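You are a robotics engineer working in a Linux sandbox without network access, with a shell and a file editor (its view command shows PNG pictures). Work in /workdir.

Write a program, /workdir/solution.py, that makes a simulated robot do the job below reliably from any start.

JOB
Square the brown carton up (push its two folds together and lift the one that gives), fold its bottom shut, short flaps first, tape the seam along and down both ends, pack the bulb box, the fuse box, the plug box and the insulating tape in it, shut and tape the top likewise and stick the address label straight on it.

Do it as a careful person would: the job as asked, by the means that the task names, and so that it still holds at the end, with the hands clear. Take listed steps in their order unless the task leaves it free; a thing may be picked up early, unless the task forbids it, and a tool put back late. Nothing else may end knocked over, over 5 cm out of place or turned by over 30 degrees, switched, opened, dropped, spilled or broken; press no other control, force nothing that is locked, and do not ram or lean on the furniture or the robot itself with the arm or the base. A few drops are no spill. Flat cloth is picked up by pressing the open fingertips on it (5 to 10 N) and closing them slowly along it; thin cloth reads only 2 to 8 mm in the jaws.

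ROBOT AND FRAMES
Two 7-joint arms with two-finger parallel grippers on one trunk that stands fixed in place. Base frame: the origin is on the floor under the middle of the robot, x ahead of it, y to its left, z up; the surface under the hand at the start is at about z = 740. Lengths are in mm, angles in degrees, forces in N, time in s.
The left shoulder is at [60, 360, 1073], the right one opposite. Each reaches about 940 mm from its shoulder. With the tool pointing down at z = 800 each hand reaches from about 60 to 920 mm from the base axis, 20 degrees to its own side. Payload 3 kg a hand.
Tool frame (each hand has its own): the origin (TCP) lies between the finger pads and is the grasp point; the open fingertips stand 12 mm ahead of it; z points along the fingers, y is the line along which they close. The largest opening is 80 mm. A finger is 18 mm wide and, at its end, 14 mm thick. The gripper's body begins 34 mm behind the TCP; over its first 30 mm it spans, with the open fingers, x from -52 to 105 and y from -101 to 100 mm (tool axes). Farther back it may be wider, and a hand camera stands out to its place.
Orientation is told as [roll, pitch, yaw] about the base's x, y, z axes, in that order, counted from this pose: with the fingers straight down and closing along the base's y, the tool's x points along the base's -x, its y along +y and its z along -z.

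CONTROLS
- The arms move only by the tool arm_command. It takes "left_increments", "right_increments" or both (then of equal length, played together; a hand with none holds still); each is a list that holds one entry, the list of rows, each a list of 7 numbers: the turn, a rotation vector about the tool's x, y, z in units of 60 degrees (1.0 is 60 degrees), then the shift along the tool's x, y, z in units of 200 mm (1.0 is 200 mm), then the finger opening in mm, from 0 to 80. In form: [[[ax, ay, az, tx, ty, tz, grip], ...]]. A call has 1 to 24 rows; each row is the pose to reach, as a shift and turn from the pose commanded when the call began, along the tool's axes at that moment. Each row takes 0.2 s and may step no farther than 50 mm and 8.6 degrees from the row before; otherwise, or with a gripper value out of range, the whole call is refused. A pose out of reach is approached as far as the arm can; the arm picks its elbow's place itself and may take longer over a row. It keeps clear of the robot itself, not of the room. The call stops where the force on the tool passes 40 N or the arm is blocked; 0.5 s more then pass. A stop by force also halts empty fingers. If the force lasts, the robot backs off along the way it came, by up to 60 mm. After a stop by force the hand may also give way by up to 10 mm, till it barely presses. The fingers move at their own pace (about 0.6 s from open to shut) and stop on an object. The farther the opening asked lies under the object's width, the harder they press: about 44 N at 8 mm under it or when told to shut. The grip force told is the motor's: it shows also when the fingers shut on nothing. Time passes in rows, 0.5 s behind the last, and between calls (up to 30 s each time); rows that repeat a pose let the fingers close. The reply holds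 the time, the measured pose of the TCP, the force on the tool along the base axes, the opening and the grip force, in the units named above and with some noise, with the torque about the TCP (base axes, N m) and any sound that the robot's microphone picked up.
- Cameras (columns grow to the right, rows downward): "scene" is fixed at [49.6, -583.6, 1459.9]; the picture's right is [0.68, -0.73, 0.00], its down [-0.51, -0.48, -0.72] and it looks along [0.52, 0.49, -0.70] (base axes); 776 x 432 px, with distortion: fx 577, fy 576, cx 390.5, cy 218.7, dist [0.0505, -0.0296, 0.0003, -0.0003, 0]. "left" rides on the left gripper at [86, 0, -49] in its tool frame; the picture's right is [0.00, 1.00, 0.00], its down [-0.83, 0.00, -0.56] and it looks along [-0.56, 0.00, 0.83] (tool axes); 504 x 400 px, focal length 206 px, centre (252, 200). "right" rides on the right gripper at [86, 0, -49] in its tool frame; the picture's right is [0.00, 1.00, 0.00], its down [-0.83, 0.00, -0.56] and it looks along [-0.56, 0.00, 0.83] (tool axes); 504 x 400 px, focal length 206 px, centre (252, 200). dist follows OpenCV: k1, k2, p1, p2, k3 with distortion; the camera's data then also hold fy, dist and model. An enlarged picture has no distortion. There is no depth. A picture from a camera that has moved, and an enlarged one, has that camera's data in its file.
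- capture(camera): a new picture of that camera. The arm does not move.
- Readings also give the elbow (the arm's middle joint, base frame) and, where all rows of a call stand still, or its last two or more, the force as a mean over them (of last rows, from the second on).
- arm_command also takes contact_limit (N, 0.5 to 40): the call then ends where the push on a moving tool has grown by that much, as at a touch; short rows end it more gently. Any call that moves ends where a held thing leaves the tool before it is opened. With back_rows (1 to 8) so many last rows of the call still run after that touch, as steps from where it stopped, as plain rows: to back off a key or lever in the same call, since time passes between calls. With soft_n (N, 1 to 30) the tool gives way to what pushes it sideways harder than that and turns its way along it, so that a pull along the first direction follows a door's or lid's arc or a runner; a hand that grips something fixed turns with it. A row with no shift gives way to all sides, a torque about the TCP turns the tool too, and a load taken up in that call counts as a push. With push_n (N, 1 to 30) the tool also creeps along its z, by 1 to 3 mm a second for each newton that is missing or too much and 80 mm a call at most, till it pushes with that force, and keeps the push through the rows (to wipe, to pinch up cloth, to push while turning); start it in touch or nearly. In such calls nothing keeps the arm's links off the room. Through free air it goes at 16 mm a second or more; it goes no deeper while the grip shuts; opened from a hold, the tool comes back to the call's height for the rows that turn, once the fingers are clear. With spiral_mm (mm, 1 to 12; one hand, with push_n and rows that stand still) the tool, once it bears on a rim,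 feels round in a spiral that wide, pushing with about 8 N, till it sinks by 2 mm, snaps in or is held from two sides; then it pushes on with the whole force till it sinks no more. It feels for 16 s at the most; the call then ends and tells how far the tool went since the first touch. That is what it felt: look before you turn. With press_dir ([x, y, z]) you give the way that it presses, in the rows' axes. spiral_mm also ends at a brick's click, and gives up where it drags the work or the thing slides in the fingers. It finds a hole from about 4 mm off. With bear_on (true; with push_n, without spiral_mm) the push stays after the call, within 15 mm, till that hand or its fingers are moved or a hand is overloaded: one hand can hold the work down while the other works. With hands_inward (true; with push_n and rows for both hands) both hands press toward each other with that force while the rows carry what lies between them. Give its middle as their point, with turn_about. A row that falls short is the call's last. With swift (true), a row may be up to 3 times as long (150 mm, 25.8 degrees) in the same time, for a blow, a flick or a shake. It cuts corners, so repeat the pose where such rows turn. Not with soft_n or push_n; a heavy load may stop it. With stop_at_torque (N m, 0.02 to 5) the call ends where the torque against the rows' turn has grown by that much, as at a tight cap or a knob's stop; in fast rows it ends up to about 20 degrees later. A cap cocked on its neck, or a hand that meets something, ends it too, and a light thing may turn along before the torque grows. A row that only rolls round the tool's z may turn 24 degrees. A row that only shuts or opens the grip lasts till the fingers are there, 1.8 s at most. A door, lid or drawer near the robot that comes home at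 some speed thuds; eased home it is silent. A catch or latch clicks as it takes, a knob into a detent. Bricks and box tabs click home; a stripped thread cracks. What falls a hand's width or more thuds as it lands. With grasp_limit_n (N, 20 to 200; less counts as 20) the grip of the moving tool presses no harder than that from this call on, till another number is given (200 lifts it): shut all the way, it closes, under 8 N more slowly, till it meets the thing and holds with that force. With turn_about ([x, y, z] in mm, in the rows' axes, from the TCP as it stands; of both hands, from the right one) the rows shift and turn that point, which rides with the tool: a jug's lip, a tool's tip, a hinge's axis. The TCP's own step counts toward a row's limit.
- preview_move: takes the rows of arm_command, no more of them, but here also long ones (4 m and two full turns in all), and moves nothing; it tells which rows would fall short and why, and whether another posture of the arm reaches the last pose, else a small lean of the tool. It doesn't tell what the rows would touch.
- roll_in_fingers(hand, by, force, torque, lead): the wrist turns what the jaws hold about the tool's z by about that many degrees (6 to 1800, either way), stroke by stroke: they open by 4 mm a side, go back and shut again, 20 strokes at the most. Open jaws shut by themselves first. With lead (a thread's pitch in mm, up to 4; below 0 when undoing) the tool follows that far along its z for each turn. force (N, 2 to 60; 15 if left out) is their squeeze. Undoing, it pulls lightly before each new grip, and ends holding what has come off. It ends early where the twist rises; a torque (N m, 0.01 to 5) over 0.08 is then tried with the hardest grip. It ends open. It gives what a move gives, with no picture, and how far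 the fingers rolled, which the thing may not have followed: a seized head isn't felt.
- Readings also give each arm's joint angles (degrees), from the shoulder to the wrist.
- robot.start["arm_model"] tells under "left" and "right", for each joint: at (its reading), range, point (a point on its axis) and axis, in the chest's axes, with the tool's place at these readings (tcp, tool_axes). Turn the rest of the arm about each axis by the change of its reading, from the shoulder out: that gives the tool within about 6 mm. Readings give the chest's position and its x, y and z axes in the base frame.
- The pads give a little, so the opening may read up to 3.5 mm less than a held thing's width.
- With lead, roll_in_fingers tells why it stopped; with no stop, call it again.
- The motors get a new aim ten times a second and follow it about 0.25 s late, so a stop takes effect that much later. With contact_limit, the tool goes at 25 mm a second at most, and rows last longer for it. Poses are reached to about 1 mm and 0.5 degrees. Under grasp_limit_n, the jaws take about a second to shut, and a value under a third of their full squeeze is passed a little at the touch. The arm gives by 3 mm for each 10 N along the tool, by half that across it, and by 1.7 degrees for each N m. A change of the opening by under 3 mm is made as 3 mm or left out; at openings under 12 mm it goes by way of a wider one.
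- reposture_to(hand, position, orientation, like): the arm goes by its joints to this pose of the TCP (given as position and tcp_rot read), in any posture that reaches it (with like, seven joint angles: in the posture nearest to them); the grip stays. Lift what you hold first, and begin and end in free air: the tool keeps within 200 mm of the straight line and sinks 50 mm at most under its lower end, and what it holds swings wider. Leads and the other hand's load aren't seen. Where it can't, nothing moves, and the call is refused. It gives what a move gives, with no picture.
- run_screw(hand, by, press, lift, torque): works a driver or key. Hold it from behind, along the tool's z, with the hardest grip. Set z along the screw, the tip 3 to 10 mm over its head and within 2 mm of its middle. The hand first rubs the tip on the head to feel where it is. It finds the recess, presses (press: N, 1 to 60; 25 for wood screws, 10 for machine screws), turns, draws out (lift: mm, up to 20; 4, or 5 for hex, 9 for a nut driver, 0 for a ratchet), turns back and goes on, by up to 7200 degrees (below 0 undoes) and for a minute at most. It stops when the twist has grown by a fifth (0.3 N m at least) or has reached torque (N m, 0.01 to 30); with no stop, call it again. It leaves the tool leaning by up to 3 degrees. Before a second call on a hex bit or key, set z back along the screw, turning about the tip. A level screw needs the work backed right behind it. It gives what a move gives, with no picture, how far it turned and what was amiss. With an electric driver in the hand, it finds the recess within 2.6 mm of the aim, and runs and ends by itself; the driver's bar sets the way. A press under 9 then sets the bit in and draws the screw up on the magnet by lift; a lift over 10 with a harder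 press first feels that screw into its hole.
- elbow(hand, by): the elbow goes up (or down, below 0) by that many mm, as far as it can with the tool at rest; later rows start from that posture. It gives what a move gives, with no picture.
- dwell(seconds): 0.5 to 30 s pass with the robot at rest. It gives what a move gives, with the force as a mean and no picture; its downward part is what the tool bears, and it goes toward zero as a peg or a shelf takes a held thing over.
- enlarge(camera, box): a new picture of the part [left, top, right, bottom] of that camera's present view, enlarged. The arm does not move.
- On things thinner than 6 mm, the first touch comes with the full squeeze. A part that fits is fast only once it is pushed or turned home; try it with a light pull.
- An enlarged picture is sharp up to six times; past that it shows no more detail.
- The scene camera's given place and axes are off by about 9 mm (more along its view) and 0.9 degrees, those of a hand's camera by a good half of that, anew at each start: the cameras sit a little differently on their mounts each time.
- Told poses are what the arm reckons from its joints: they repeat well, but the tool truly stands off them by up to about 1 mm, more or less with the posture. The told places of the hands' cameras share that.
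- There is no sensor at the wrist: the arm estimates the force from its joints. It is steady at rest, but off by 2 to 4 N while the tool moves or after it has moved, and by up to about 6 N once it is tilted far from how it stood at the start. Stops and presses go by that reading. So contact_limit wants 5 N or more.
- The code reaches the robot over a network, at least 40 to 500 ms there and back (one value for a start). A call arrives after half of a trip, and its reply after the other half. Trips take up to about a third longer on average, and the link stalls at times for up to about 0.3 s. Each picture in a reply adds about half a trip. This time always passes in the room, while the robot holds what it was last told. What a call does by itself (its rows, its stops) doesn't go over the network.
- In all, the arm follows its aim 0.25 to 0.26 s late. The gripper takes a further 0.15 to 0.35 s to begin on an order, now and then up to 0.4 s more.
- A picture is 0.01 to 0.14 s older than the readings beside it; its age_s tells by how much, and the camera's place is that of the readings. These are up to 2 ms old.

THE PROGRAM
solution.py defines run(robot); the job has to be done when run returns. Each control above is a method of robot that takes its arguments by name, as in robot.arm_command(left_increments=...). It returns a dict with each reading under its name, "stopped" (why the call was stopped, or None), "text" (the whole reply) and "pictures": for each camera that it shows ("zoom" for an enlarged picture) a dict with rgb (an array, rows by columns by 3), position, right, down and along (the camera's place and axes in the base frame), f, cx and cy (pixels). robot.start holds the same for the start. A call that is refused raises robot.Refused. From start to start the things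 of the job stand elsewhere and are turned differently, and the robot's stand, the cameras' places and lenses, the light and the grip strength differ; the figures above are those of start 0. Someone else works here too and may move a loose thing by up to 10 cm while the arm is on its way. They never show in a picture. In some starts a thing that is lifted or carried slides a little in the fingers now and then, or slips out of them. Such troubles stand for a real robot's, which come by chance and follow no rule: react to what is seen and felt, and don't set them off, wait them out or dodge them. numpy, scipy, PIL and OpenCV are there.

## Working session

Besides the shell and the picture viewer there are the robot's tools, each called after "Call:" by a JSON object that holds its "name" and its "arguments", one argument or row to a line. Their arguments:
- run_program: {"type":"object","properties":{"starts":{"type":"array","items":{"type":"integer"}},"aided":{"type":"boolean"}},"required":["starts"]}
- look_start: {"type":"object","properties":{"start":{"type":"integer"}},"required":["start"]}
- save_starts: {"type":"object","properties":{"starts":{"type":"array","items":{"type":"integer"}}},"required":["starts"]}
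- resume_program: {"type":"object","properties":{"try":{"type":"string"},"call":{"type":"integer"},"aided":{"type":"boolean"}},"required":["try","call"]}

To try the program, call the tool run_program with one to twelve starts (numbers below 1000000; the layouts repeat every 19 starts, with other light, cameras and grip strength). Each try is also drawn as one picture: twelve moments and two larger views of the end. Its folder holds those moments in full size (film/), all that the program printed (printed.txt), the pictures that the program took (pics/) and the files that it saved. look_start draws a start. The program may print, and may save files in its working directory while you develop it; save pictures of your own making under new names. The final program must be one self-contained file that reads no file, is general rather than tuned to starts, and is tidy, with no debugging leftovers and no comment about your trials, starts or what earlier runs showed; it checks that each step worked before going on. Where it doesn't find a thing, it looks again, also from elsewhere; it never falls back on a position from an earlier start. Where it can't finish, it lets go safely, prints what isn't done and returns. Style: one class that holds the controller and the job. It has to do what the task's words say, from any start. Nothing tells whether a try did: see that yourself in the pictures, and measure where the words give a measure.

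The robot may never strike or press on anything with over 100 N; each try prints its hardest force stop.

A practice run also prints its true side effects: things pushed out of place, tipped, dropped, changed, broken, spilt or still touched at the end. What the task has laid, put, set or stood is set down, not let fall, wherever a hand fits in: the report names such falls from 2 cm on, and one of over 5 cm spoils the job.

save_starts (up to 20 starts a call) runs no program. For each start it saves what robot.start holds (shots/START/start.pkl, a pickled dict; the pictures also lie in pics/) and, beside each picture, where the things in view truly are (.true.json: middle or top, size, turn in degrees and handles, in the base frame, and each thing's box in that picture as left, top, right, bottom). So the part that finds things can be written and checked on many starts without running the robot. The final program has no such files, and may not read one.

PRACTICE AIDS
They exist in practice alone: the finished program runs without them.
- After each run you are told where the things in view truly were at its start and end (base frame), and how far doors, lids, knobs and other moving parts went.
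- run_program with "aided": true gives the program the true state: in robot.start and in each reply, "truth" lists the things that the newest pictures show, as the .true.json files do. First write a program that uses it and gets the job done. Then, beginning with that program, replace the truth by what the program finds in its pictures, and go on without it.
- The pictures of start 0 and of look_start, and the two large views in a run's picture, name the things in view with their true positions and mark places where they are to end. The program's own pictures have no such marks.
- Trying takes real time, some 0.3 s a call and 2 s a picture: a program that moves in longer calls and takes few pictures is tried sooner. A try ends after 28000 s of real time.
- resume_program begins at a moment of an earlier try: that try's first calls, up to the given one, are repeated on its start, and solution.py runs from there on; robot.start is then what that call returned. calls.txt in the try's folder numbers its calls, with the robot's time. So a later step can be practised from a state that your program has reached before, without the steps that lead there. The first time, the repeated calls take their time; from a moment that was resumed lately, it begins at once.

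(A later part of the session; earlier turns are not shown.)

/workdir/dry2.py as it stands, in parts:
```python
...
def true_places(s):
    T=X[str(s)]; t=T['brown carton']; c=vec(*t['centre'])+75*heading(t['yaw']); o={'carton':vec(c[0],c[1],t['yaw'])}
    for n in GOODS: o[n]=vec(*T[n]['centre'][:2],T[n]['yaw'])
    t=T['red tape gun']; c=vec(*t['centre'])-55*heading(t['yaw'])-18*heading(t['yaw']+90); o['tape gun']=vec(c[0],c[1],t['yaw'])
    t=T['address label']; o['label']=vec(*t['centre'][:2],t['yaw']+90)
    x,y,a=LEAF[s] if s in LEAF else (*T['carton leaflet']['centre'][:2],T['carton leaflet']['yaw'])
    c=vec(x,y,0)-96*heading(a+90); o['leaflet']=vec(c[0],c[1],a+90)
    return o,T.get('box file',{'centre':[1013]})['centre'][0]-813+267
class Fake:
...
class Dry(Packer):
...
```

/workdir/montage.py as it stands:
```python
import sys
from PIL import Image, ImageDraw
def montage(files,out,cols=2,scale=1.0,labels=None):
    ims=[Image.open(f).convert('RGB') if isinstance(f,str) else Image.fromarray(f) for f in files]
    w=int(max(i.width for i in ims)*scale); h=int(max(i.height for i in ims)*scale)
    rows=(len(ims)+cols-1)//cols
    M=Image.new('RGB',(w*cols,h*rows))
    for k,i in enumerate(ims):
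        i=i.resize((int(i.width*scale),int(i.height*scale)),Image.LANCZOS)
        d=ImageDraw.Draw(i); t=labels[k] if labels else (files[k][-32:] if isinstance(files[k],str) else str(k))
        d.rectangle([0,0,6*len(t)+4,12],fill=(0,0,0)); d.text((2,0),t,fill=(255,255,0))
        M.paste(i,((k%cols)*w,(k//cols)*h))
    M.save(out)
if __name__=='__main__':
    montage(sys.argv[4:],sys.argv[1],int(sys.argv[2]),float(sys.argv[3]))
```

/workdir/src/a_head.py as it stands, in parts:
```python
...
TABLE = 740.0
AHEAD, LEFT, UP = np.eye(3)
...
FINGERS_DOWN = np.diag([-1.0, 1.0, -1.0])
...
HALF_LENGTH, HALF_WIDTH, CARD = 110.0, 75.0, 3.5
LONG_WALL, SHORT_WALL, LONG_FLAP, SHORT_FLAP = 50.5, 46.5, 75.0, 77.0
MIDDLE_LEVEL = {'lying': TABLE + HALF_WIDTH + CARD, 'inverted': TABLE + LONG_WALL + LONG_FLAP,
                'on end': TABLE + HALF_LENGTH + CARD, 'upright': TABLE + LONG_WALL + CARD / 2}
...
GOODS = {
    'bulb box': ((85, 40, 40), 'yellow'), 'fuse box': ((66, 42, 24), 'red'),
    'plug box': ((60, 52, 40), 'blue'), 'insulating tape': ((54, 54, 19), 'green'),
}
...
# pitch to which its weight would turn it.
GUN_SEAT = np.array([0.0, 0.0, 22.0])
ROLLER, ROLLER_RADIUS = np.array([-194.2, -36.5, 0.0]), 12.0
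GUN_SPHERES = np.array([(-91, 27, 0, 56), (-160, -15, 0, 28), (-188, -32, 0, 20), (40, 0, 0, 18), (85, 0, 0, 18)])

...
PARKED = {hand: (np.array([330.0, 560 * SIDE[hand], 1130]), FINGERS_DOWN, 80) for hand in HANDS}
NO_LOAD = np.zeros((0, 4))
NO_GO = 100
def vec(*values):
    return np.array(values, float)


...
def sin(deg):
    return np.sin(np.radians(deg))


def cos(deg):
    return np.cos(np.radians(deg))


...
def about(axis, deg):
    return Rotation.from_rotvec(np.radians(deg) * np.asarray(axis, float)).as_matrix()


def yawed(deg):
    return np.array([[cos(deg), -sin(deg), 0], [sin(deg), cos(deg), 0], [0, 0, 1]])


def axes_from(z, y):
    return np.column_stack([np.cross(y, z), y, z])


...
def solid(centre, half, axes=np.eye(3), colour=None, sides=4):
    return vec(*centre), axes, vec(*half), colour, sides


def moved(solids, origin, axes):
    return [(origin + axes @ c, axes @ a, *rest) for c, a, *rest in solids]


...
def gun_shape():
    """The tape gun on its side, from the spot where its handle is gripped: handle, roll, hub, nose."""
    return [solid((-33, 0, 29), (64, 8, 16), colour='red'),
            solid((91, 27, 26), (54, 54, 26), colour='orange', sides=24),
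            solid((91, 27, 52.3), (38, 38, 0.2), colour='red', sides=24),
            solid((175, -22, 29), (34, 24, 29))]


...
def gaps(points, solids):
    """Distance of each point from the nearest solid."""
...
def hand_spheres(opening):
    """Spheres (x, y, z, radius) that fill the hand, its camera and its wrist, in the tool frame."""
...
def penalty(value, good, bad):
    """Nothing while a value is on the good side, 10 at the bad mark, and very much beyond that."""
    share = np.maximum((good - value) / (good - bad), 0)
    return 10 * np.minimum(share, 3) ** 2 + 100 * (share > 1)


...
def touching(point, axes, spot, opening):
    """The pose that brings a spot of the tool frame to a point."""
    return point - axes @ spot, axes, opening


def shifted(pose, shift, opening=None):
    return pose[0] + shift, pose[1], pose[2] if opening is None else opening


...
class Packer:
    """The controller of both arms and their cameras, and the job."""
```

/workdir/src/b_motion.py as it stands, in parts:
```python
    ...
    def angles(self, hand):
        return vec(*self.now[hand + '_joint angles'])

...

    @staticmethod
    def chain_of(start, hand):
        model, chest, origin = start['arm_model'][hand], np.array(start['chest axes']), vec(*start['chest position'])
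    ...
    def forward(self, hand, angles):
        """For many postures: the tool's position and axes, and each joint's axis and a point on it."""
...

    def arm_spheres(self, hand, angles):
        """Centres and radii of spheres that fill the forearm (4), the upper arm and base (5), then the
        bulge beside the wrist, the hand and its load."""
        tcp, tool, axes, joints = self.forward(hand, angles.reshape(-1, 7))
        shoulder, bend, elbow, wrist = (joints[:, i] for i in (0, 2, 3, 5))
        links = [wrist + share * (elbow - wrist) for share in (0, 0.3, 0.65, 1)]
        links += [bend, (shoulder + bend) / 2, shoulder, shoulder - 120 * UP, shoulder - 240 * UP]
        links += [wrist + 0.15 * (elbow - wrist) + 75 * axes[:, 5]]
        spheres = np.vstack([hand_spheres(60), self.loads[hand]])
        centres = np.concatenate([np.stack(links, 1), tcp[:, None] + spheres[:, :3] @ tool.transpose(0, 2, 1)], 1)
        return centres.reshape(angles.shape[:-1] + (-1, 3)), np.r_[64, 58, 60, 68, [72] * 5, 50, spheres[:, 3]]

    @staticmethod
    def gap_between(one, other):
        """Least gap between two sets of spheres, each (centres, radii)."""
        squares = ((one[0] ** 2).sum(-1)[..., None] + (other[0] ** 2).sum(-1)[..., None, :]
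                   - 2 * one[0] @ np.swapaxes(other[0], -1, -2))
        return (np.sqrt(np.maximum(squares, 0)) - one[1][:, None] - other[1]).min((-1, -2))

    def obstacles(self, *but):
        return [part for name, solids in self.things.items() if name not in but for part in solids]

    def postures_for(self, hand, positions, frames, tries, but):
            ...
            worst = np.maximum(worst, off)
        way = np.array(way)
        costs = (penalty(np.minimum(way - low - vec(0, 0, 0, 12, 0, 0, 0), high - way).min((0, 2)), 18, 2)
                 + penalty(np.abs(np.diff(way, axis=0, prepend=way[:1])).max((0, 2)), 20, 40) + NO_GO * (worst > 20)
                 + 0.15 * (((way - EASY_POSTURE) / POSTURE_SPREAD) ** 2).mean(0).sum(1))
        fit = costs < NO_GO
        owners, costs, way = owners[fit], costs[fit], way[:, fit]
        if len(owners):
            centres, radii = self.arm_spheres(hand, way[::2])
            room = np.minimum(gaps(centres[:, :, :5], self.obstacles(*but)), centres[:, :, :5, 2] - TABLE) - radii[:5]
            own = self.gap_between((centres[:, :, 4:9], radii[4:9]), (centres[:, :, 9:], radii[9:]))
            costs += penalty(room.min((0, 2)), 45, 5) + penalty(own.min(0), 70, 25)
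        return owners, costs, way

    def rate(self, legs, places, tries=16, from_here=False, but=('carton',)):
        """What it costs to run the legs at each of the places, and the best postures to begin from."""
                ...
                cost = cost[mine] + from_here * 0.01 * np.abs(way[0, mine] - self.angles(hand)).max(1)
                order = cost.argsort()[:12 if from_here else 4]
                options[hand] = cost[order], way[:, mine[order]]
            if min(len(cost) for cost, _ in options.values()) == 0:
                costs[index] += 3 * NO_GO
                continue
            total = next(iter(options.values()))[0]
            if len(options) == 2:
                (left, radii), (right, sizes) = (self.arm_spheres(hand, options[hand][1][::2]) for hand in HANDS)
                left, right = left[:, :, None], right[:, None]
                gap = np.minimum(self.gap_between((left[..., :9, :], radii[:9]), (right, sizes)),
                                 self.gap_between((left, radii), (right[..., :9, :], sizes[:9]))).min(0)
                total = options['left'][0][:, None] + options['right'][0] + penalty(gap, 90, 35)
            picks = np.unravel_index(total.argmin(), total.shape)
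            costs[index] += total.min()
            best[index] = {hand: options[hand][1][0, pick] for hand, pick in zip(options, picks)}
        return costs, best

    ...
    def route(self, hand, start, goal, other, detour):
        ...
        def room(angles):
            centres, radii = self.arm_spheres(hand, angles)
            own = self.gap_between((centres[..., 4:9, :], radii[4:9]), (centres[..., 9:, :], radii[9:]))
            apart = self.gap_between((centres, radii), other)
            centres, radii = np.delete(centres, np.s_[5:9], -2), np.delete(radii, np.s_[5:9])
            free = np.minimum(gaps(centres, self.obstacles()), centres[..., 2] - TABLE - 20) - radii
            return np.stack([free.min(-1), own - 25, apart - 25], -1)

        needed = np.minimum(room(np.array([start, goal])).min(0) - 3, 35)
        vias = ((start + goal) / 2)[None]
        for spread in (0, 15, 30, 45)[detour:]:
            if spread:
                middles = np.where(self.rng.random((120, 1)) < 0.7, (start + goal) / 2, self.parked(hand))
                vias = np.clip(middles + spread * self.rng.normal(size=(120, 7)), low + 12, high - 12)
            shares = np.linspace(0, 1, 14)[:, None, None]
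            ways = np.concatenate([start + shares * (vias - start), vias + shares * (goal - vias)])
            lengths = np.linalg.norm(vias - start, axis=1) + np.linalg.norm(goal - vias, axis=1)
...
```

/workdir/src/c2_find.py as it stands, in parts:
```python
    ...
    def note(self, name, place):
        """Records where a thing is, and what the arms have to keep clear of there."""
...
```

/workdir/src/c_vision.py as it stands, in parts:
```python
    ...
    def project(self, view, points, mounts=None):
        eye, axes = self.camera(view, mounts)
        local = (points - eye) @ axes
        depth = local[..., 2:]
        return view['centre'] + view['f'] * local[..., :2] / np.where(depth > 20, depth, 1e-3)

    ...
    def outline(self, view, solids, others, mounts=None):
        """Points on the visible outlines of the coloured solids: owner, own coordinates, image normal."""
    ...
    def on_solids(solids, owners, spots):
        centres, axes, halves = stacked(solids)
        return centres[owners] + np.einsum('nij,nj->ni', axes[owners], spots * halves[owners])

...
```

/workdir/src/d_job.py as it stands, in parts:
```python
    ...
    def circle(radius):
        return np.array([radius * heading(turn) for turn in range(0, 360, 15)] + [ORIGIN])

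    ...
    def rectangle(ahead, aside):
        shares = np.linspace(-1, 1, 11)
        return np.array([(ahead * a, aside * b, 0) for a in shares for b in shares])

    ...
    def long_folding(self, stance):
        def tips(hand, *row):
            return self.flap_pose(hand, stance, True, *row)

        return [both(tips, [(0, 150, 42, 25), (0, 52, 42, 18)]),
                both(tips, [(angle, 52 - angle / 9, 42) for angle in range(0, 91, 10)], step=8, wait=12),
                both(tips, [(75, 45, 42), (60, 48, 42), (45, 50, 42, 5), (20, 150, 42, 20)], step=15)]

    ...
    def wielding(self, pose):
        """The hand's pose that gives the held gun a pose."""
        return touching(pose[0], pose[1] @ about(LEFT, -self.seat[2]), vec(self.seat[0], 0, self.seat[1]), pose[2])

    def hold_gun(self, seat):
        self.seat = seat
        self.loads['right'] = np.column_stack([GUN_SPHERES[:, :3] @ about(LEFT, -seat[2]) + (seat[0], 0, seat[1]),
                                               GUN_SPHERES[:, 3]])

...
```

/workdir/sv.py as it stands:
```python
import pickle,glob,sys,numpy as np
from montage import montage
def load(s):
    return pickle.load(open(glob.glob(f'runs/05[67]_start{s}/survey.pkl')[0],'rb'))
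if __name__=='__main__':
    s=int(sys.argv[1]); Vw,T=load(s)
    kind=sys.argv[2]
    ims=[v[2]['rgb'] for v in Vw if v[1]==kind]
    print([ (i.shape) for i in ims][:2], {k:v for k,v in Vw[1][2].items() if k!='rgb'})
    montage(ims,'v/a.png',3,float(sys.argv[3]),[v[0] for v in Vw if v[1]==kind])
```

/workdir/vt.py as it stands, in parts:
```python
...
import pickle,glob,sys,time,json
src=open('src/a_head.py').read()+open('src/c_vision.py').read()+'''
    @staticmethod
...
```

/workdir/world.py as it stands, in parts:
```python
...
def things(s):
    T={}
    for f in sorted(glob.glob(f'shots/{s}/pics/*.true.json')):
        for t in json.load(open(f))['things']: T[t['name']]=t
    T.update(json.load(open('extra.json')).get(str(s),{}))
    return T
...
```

View /workdir/v/a.png

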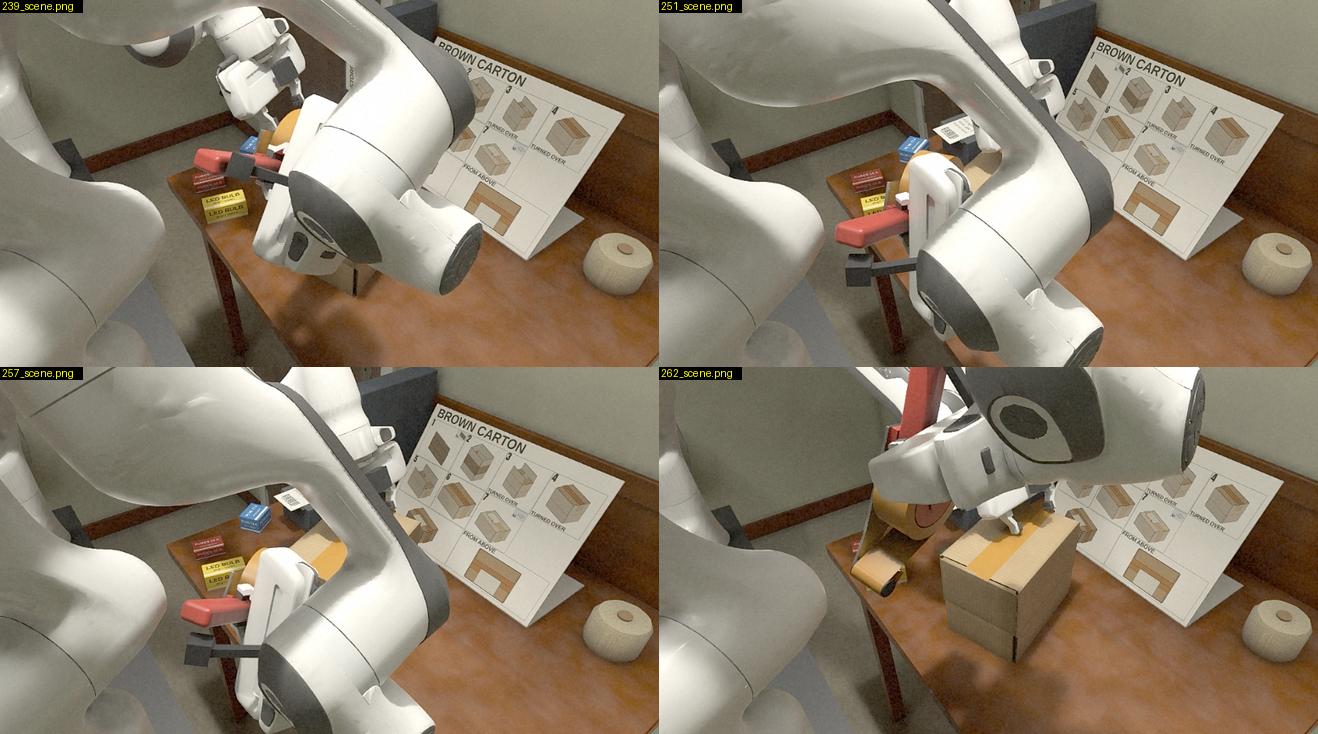

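```bash
cd /workdir
grep -l "leant" runs/06*/log.txt | xargs grep -h "leant" | cut -c1-250 | head
python3 - <<'E'
import re
s=open('src/b_motion.py').read()
old=s[s.index("    def arm_spheres"):s.index("    @staticmethod\n    def gap_between")]
new='''    def arm_spheres(self, hand, angles):
        """Centres and radii of spheres that fill the arm from its base out, the hand and its load."""
        tcp, tool, axes, joints = self.forward(hand, angles.reshape(-1, 7))
        shoulder, bend, elbow, wrist = (joints[:, i] for i in (0, 2, 3, 5))
        links = [shoulder - 240 * UP, shoulder - 120 * UP, shoulder - 62 * axes[:, 1], shoulder + 62 * axes[:, 1],
                 (shoulder + bend) / 2, bend, elbow - 50 * axes[:, 3], elbow + 50 * axes[:, 3]]
        links += [wrist + share * (elbow - wrist) for share in (0.65, 0.3, 0)]
        links += [wrist + 0.15 * (elbow - wrist) + 75 * axes[:, 5]]
        spheres = np.vstack([hand_spheres(60), self.loads[hand]])
        centres = np.concatenate([np.stack(links, 1), tcp[:, None] + spheres[:, :3] @ tool.transpose(0, 2, 1)], 1)
        radii = np.r_[72, 72, 68, 68, 70, 70, 60, 60, 60, 58, 64, 50, spheres[:, 3]]
        return centres.reshape(angles.shape[:-1] + (-1, 3)), radii

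    @staticmethod
    def part_of(spheres, part):
        return spheres[0][..., part, :], spheres[1][part]

    def own_gap(self, spheres):
        return self.gap_between(self.part_of(spheres, UPPER_ARM), self.part_of(spheres, WRIST_AND_HAND))

'''
s=s.replace(old,new)
old=s[s.index("            centres, radii = self.arm_spheres(hand, way[::2])"):s.index("        return owners, costs, way")]
new='''            spheres = self.arm_spheres(hand, way[::2])
            centres, radii = self.part_of(spheres, FOREARM)
            room = np.minimum(gaps(centres, self.obstacles(*but)), centres[..., 2] - TABLE) - radii
            costs += penalty(room.min((0, 2)), 45, 5) + penalty(self.own_gap(spheres).min(0), 60, 15)
'''
s=s.replace(old,new)
old=s[s.index("                (left, radii), (right, sizes) ="):s.index("                total = options['left'][0][:, None]")]
new='''                left = self.arm_spheres('left', options['left'][1][::2, :, None])
                right = self.arm_spheres('right', options['right'][1][::2, None])
                gap = np.minimum(self.gap_between(self.part_of(left, ARM), right),
                                 self.gap_between(left, self.part_of(right, ARM))).min(0)
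'''
s=s.replace(old,new)
old=s[s.index("            centres, radii = self.arm_spheres(hand, angles)\n            own"):s.index("        needed = np.minimum(room(np.array")]
new='''            spheres = self.arm_spheres(hand, angles)
            centres, radii = self.part_of(spheres, np.s_[FOREARM.start:])
            free = np.minimum(gaps(centres, self.obstacles()), centres[..., 2] - TABLE - 20) - radii
            return np.stack([free.min(-1), self.own_gap(spheres) - 15, self.gap_between(spheres, other) - 25], -1)

'''
s=s.replace(old,new)
open('src/b_motion.py','w').write(s)
s=open('src/a_head.py').read()
s=s.replace("NO_LOAD = np","ARM, UPPER_ARM, FOREARM, WRIST_AND_HAND = np.s_[:11, :6, 6:12, 11:]\nNO_LOAD = np")
s=s.replace("GUN_SEAT = np.array([0.0, 0.0, 22.0])","GUN_SEAT = np.array([22.8, -7.0, 17.3])").replace("(40, 0, 0, 18), (85, 0, 0, 18)","(45, 0, 0, 18), (88, 0, 0, 18)")
open('src/a_head.py','w').write(s)
E
cat > t12.py <<'E'
from dry2 import *
F=Fake(pickle.load(open('shots/1/start.pkl','rb'))); P=Packer(F); P.hold_gun(GUN_SEAT)
for q in ([-59,-27,27,160,58,115,-22],[-60,-29,22,163,52,118,-30],[-61,-22,21,167,48,112,-46],[-60,-21,22,166,50,111,-46],[-60,-21,21,166,51,110,-49]):
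    sp=P.arm_spheres('right',vec(*q)); a,b=P.part_of(sp,UPPER_ARM),P.part_of(sp,WRIST_AND_HAND)
    d=np.linalg.norm(a[0][:,None]-b[0],axis=-1)-a[1][:,None]-b[1]; print(d.min(1),d.argmin(1),len(b[1]))
E
python3 t12.py
```

```text
[179. 125. 160.  53. 145. 261.] [23 23 33 33 33 33] 34
[153.  97. 117.  15. 117. 247.] [23 23 33 33 33 33] 34
[110.  64.  78. -27. 123. 270.] [23 33 33 33 33 33] 34
[121.  70.  89. -17. 131. 275.] [23 33 33 33 33 33] 34
[128.  67.  91. -13. 137. 282.] [23 33 33 33 33 33] 34
```

```bash
cd /workdir; sed -i 's/shoulder - 62 \* axes\[:, 1\], shoulder + 62 \* axes\[:, 1\]/shoulder - 76 * axes[:, 1], shoulder + 76 * axes[:, 1]/; s/np.r_\[72, 72, 68, 68, 70, 70,/np.r_[72, 72, 72, 72, 70, 70,/; s/penalty(self.own_gap(spheres).min(0), 60, 15)/penalty(self.own_gap(spheres).min(0), 55, 12)/' src/b_motion.py; python3 t12.py
cat > t11.py <<'E'
from dry2 import *
def mk(P):
    top = MIDDLE_LEVEL[P.stance] + LONG_WALL + CARD / 2
    def gun(x, z, tilt, pry=0):
        along, aside = vec(-sin(tilt), 0, -cos(tilt)), vec(cos(tilt), 0, -sin(tilt))
        p,a,o= P.wielding(touching(vec(x, 0, top + z), axes_from(np.cross(-along, aside), aside), ROLLER, 0))
        return p,a@yawed(pry),o
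    def holder(x, z, azimuth,lean=28):
        axes = yawed(azimuth) @ about(LEFT, lean) @ yawed(180) @ FINGERS_DOWN
        return touching(vec(x, 0, top + z), axes, vec(9, 0, 12), 80)
    def stroke(far,near,a1=126,a2=80,left=True):
        L= [{'left':[holder(-50,0,a1)],'right':[gun(135,20,far),gun(125,-43,far,12),gun(125,-8,far,12),gun(95,12,-11),gun(55,12,-11)]},
         {'left':[shifted(holder(0,60,100),150*LEFT)]},{'right':[gun(-112,12,-11),gun(-130,20,-35)]},{'left':[holder(60,50,a2),holder(60,0,a2)]},
         {'right':[gun(-137,12,near),gun(-125,-8,near,-12),gun(-125,-43,near,-12),gun(-140,-43,near),gun(-250,-40,0)]}]
        return L if left else [{'right':l['right']} for l in L if 'right' in l]
    return stroke
if __name__=='__main__':
 for s in eval(sys.argv[1]):
  F=Fake(pickle.load(open(f'shots/{s}/start.pkl','rb'))); P=F.P=Dry(F); P.true,P.edge=true_places(s)
  for n,p in P.true.items(): P.note(n,p)
  del P.things['tape gun']; desk=P.edge-17; print(s,'desk',desk,P.places['leaflet'])
  for stance in('inverted','upright'):
    P.stance=stance
    if stance=='upright':
        for n in GOODS: del P.things[n]
    st=mk(P)
    pl=np.array([(x,y,psi) for x in np.arange(desk+100,P.places['leaflet'][0]-110,30) for y in P.places['leaflet'][1]+np.arange(-200,201,50) for psi in(-10,10,25,40,55)])
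    pl=pl[gaps(np.array([P.rectangle(114,79)@yawed(p[2]).T+(p[0],p[1],750) for p in pl]),P.obstacles('carton')).min(1)>20]
    P.loads['right']=NO_LOAD; fold=P.rate(P.long_folding(stance),pl)[0]; P.hold_gun(GUN_SEAT); out=[]
    for near in (-70,-50):
      for left in (False,True):
        c=P.rate(st(-3,near,left=left),pl,24)[0]+fold*left; i=c.argmin(); out.append(f'{near}{"L" if left else "-"} {pl[i]} c{c[i]:.0f} n{(c<30).sum()}')
    print('  ',stance[:3],' | '.join(out),flush=True)
E
(python3 t11.py '[1,3,6,10]' > d0.txt & python3 t11.py '[13,15,8,12]' > d1.txt; wait); cat d0.txt d1.txt
```

```text
[179. 125. 170.  39. 145. 261.] [23 23 33 33 33 33] 34
[153.  97. 126.   3. 117. 247.] [23 23 33 33 33 33] 34
[110.  64.  87. -37. 123. 270.] [23 33 33 33 33 33] 34
[121.  70.  98. -29. 131. 275.] [23 33 33 33 33 33] 34
[128.  67. 100. -24. 137. 282.] [23 33 33 33 33 33] 34
1 desk 300.0 [ 751. -255.    0.]
   inv -70- [ 400. -255.   55.] c1 n118 | -70L [ 550. -255.   25.] c4 n45 | -50- [ 400. -255.   55.] c1 n136 | -50L [ 550. -205.   25.] c4 n56
   upr -70- [ 400. -305.   55.] c1 n129 | -70L [ 400. -155.   55.] c4 n45 | -50- [ 400. -305.   55.] c1 n152 | -50L [ 550. -205.   25.] c4 n61
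3 desk 350.0 [ 801. -205.    0.]
   inv -70- [ 450. -305.   40.] c1 n103 | -70L [ 540. -255.   25.] c4 n49 | -50- [ 450. -305.   40.] c1 n124 | -50L [ 570. -155.   25.] c4 n65
   upr -70- [ 450. -305.   40.] c1 n118 | -70L [ 570. -205.   25.] c4 n58 | -50- [ 450. -305.   40.] c1 n150 | -50L [ 570. -155.   25.] c4 n76
6 desk 250.0 [ 690. -138.   -4.]
   inv -70- [ 380. -288.   55.] c1 n70 | -70L [ 470. -238.   40.] c4 n53 | -50- [ 350. -338.   55.] c1 n88 | -50L [ 500. -288.   25.] c4 n62
   upr -70- [ 380. -288.   55.] c1 n73 | -70L [ 410. -138.   55.] c5 n42 | -50- [ 350. -338.   55.] c1 n95 | -50L [ 410. -138.   55.] c4 n58
10 desk 400.0 [ 851. -255.    0.]
   inv -70- [ 500. -255.   40.] c1 n94 | -70L [ 530. -255.   25.] c4 n31 | -50- [ 500. -305.   25.] c1 n114 | -50L [ 560. -205.   25.] c4 n38
   upr -70- [ 500. -255.   40.] c1 n119 | -70L [ 560. -205.   25.] c5 n45 | -50- [ 500. -355.   25.] c1 n143 | -50L [ 560. -205.   25.] c4 n59
13 desk 450 [ 889. -208.    2.]
   inv -70- [ 550. -308.   25.] c1 n65 | -70L [ 580. -208.   25.] c4 n22 | -50- [ 550. -258.   25.] c1 n83 | -50L [ 580. -158.   25.] c4 n31
   upr -70- [ 550. -308.   25.] c1 n80 | -70L [ 580. -158.   25.] c5 n35 | -50- [ 550. -258.   25.] c1 n102 | -50L [ 580. -158.   25.] c4 n49
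15 desk 250.0 [ 713. -277.   -2.]
   inv -70- [ 380. -277.   55.] c1 n130 | -70L [ 530. -277.   25.] c4 n39 | -50- [ 350. -327.   55.] c1 n149 | -50L [ 530. -227.   25.] c4 n49
   upr -70- [ 350. -327.   55.] c1 n133 | -70L [ 530. -277.   25.] c5 n33 | -50- [ 350. -377.   55.] c1 n154 | -50L [ 530. -227.   25.] c4 n45
8 desk 350.0 [ 797. -156.    1.]
   inv -70- [ 450. -306.   40.] c1 n82 | -70L [ 540. -256.   25.] c4 n47 | -50- [ 450. -306.   40.] c1 n99 | -50L [ 570. -156.   25.] c4 n62
   upr -70- [ 450. -306.   40.] c1 n101 | -70L [ 600. -156.   25.] c4 n62 | -50- [ 450. -306.   40.] c1 n128 | -50L [ 570. -156.   25.] c4 n77
12 desk 250.0 [ 723. -224.   -3.]
   inv -70- [ 350. -324.   55.] c1 n116 | -70L [ 470. -224.   40.] c4 n56 | -50- [ 350. -324.   55.] c1 n134 | -50L [ 530. -224.   25.] c4 n66
   upr -70- [ 350. -324.   55.] c1 n125 | -70L [ 560. -224.   25.] c4 n51 | -50- [ 350. -374.   55.] c1 n147 | -50L [ 530. -224.   25.] c4 n68
```

```bash
cd /workdir; ls runs/071_start1/pics | tr '\n' ' '; python3 - <<'E'
from montage import montage
from PIL import Image
import numpy as np,glob
f=glob.glob('runs/071_start1/pics/*right.png')+['runs/066_start1/pics/213_zoom.png','runs/066_start1/pics/222_zoom.png']
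montage([(255*(np.array(Image.open(x).convert('RGB'))/255)**.6).astype('uint8') for x in f],'v/a.png',3,.85,[x[5:] for x in f])
E
```

```text
185_zoom.json 185_zoom.png 190_zoom.json 190_zoom.png 195_right.json 195_right.png 209_scene.json 209_scene.png 217_scene.json 217_scene.png 224_scene.json 224_scene.png 233_scene.json 233_scene.png 239_scene.json 239_scene.png 251_scene.json 251_scene.png 257_scene.json 257_scene.png 262_scene.json 262_scene.png 274_zoom.json 274_zoom.png 279_zoom.json 279_zoom.png 284_zoom.json 284_zoom.png 
```

View /workdir/v/a.png

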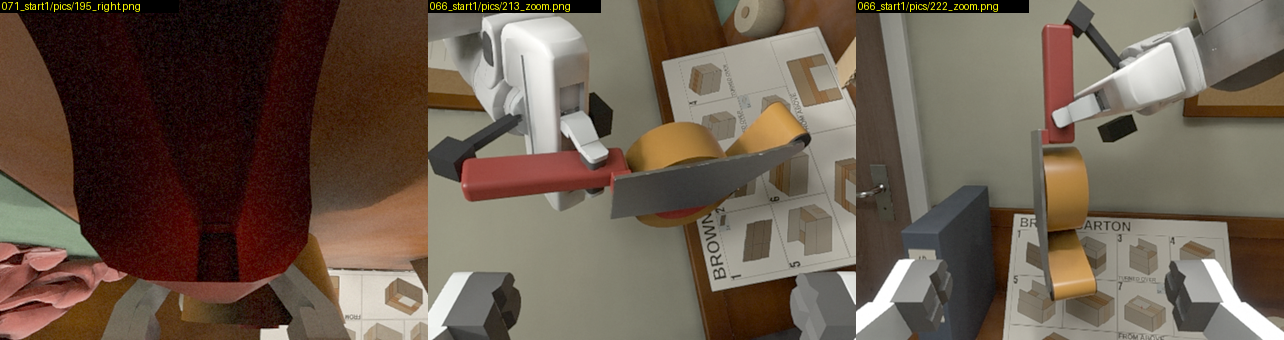

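```bash
cd /workdir; cat vt.py | head -40; cat > t13.py <<'E'
from dry2 import *
from montage import montage
np.set_printoptions(precision=1)
def load(f):
    d=pickle.load(open(f,'rb')); P=Packer(Fake(pickle.load(open('shots/1/start.pkl','rb')))); P.__dict__.update(d['state'])
    for v in d['views']:
        v['rgb']=v['rgb'].astype(np.float32); l=np.log(cv2.GaussianBlur(v['rgb'],(0,0),.8)+4); v['chroma']=l[...,[0,2]]-l[...,[1]]; v['likeness']={}
    return P,d
def draw(P,v,solids,others=(),k=1.5):
    im=cv2.resize((255*(v['rgb']/255)**.6).astype('uint8'),None,fx=k,fy=k)
    o,s,n=P.outline(v,solids,others)
    for p in P.project(v,P.on_solids(solids,o,s)): cv2.circle(im,tuple(((p+.5)*k).astype(int)),1,(0,255,255),-1)
    return im
if __name__=='__main__':
    ims=[]
    def shape(seat):
        axes = about(LEFT, seat[2]) @ FINGERS_DOWN
        S=[solid((-33, 0, 29), (64, 9, 15), colour='red'), solid((90, 24.5, 28), (53, 53, 24), colour='orange', sides=24),solid((194.2,-36.5,28),(12.5,12.5,24),colour='orange',sides=12)]
        return moved(S, vec(seat[0], 0, seat[1]) - 29 * axes[:, 2], axes)
    for f in ('v183','v191'):
        P,d=load(f'runs/066_start1/{f}_gun.pkl'); ims.append(draw(P,d['views'][0],moved(shape((3,0,22.4)),*d['pose'])))
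    montage(ims,'v/a.png',2,1,['a','b'])
E
python3 t13.py
```

```text
"""offline vision test bench"""
import pickle,glob,sys,time,json
src=open('src/a_head.py').read()+open('src/c_vision.py').read()+'''
    @staticmethod
    def pose_in(r,h): return vec(*r[h+'_position']),Rotation.from_euler('xyz',r[h+'_tcp_rot'],degrees=True).as_matrix()@FINGERS_DOWN
'''
exec(src)
from sv import load
from montage import montage
def new():
    P=Packer.__new__(Packer); P.mounts={h:np.zeros(6) for h in HANDS}; return P
def overlay(P,view,solids,others=(),scale=2,crop=True):
    im=(255*(np.clip(view['rgb'],0,255)/255)**.75).astype('uint8'); im=cv2.resize(im,None,fx=scale,fy=scale,interpolation=cv2.INTER_CUBIC)
    o,s,n=P.outline(view,solids,others); px=(P.project(view,P.on_solids(solids,o,s))+.5)*scale-.5
    for u in px: cv2.circle(im,(int(u[0]*8),int(u[1]*8)),6,(0,255,255),-1,cv2.LINE_AA,3)
    if crop and len(px):
        a=np.maximum(px.min(0)-30,0).astype(int); b=(px.max(0)+30).astype(int); im=im[a[1]:b[1],a[0]:b[0]]
    return np.ascontiguousarray(im)
def true_places(T):
    t=T['brown carton']; c=vec(*t['centre'])+75*heading(t['yaw']); o={'carton':vec(c[0],c[1],t['yaw'])}
    for n in GOODS: o[n]=vec(*T[n]['centre'][:2],T[n]['yaw'])
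    t=T['red tape gun']; c=vec(*t['centre'])-55*heading(t['yaw'])-18*heading(t['yaw']+90); o['gun']=vec(c[0],c[1],t['yaw'])
    t=T['address label']; o['label']=vec(*t['centre'][:2],t['yaw']+90)
    if 'carton leaflet' in T:
        t=T['carton leaflet']; c=vec(*t['centre'])-96*heading(t['yaw']+90); o['leaflet']=vec(c[0],c[1],t['yaw']+90)
    return o
SH={'carton':carton_shape('lying',88),'gun':gun_shape(),'label':label_shape(),'leaflet':leaflet_shape(),**{n:goods_shape(n) for n in GOODS}}
np.set_printoptions(linewidth=200,suppress=True,precision=1)
```

View /workdir/v/a.png

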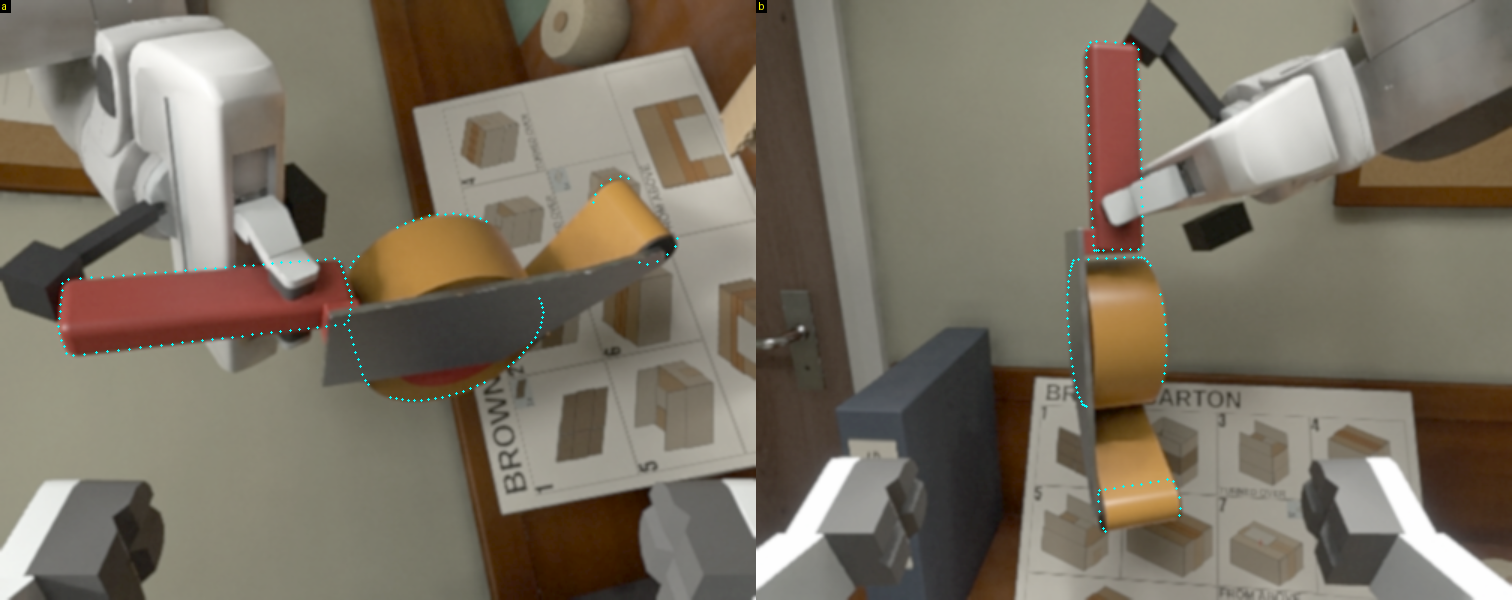

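```bash
cd /workdir; cat t8.py; python3 - <<'E'
s=open('src/a_head.py').read()
s=s.replace("""solid((-33, 0, 29), (64, 8, 16), colour='red'),
            solid((91, 27, 26), (54, 54, 26), colour='orange', sides=24),
            solid((91, 27, 52.3), (38, 38, 0.2), colour='red', sides=24),""","""solid((-33, 0, 29), (64, 9, 15), colour='red'),
            solid((90, 24.5, 27.5), (53, 53, 25), colour='orange', sides=24),
            solid((90, 24.5, 52.8), (38, 38, 0.2), colour='red', sides=24),""")
open('src/a_head.py','w').write(s)
E
(timeout 550 python3 t8.py '[0,2,4,6,8]' > d0.txt & timeout 550 python3 t8.py '[1,3,5,13,15]' > d1.txt; wait); cat d0.txt d1.txt | cut -c1-250
```

```text
from dry2 import *
from sv import load
np.set_printoptions(precision=1)
def prep(s):
    Vw,T=load(s); F=Fake(pickle.load(open(f'shots/{s}/start.pkl','rb'))); P=Packer(F)
    views=[P.view_from(h,p,80) for h,k,p,r in Vw]; return P,views
def err(P,tp):
    o=[]
    for n,p in tp.items():
        e=P.places[n]-p; e[2]=wrap(e[2],360 if n in('carton','tape gun','leaflet','label') else 180)*(n!='insulating tape')
        if np.abs(e).max()>2.5: o.append(f'{n}{e}')
    return ' '.join(o)
if __name__=='__main__':
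  for s in eval(sys.argv[1]):
    P,views=prep(s); tp,edge=true_places(s); t=time.time()
    m=P.find_things(views); P.calibrate(views,list(P.places))
    print(s,m,err(P,tp),'desk',round(P.desk_edge(views[0])-edge),f'{time.time()-t:.0f}s',flush=True)
0 []  desk -17 11s
2 [] tape gun[ 2.4  3.1 -0.4] desk -17 12s
4 [] tape gun[ 2.1  4.2 -0.4] leaflet[  1.2 -47.5  -1.7] desk -16 12s
6 [] tape gun[1.6 3.4 0.3] desk -12 13s
8 []  desk -16 13s
1 [] tape gun[0.5 2.7 0.6] desk -17 11s
3 [] tape gun[2.5 3.4 1.1] desk -16 12s
5 []  desk -19 12s
13 [] label[-2.6 -0.8  0.3] leaflet[ 8.1  3.9 -5.1] desk -20 13s
15 [] tape gun[2.5 3.3 0.3] desk -13 13s
```

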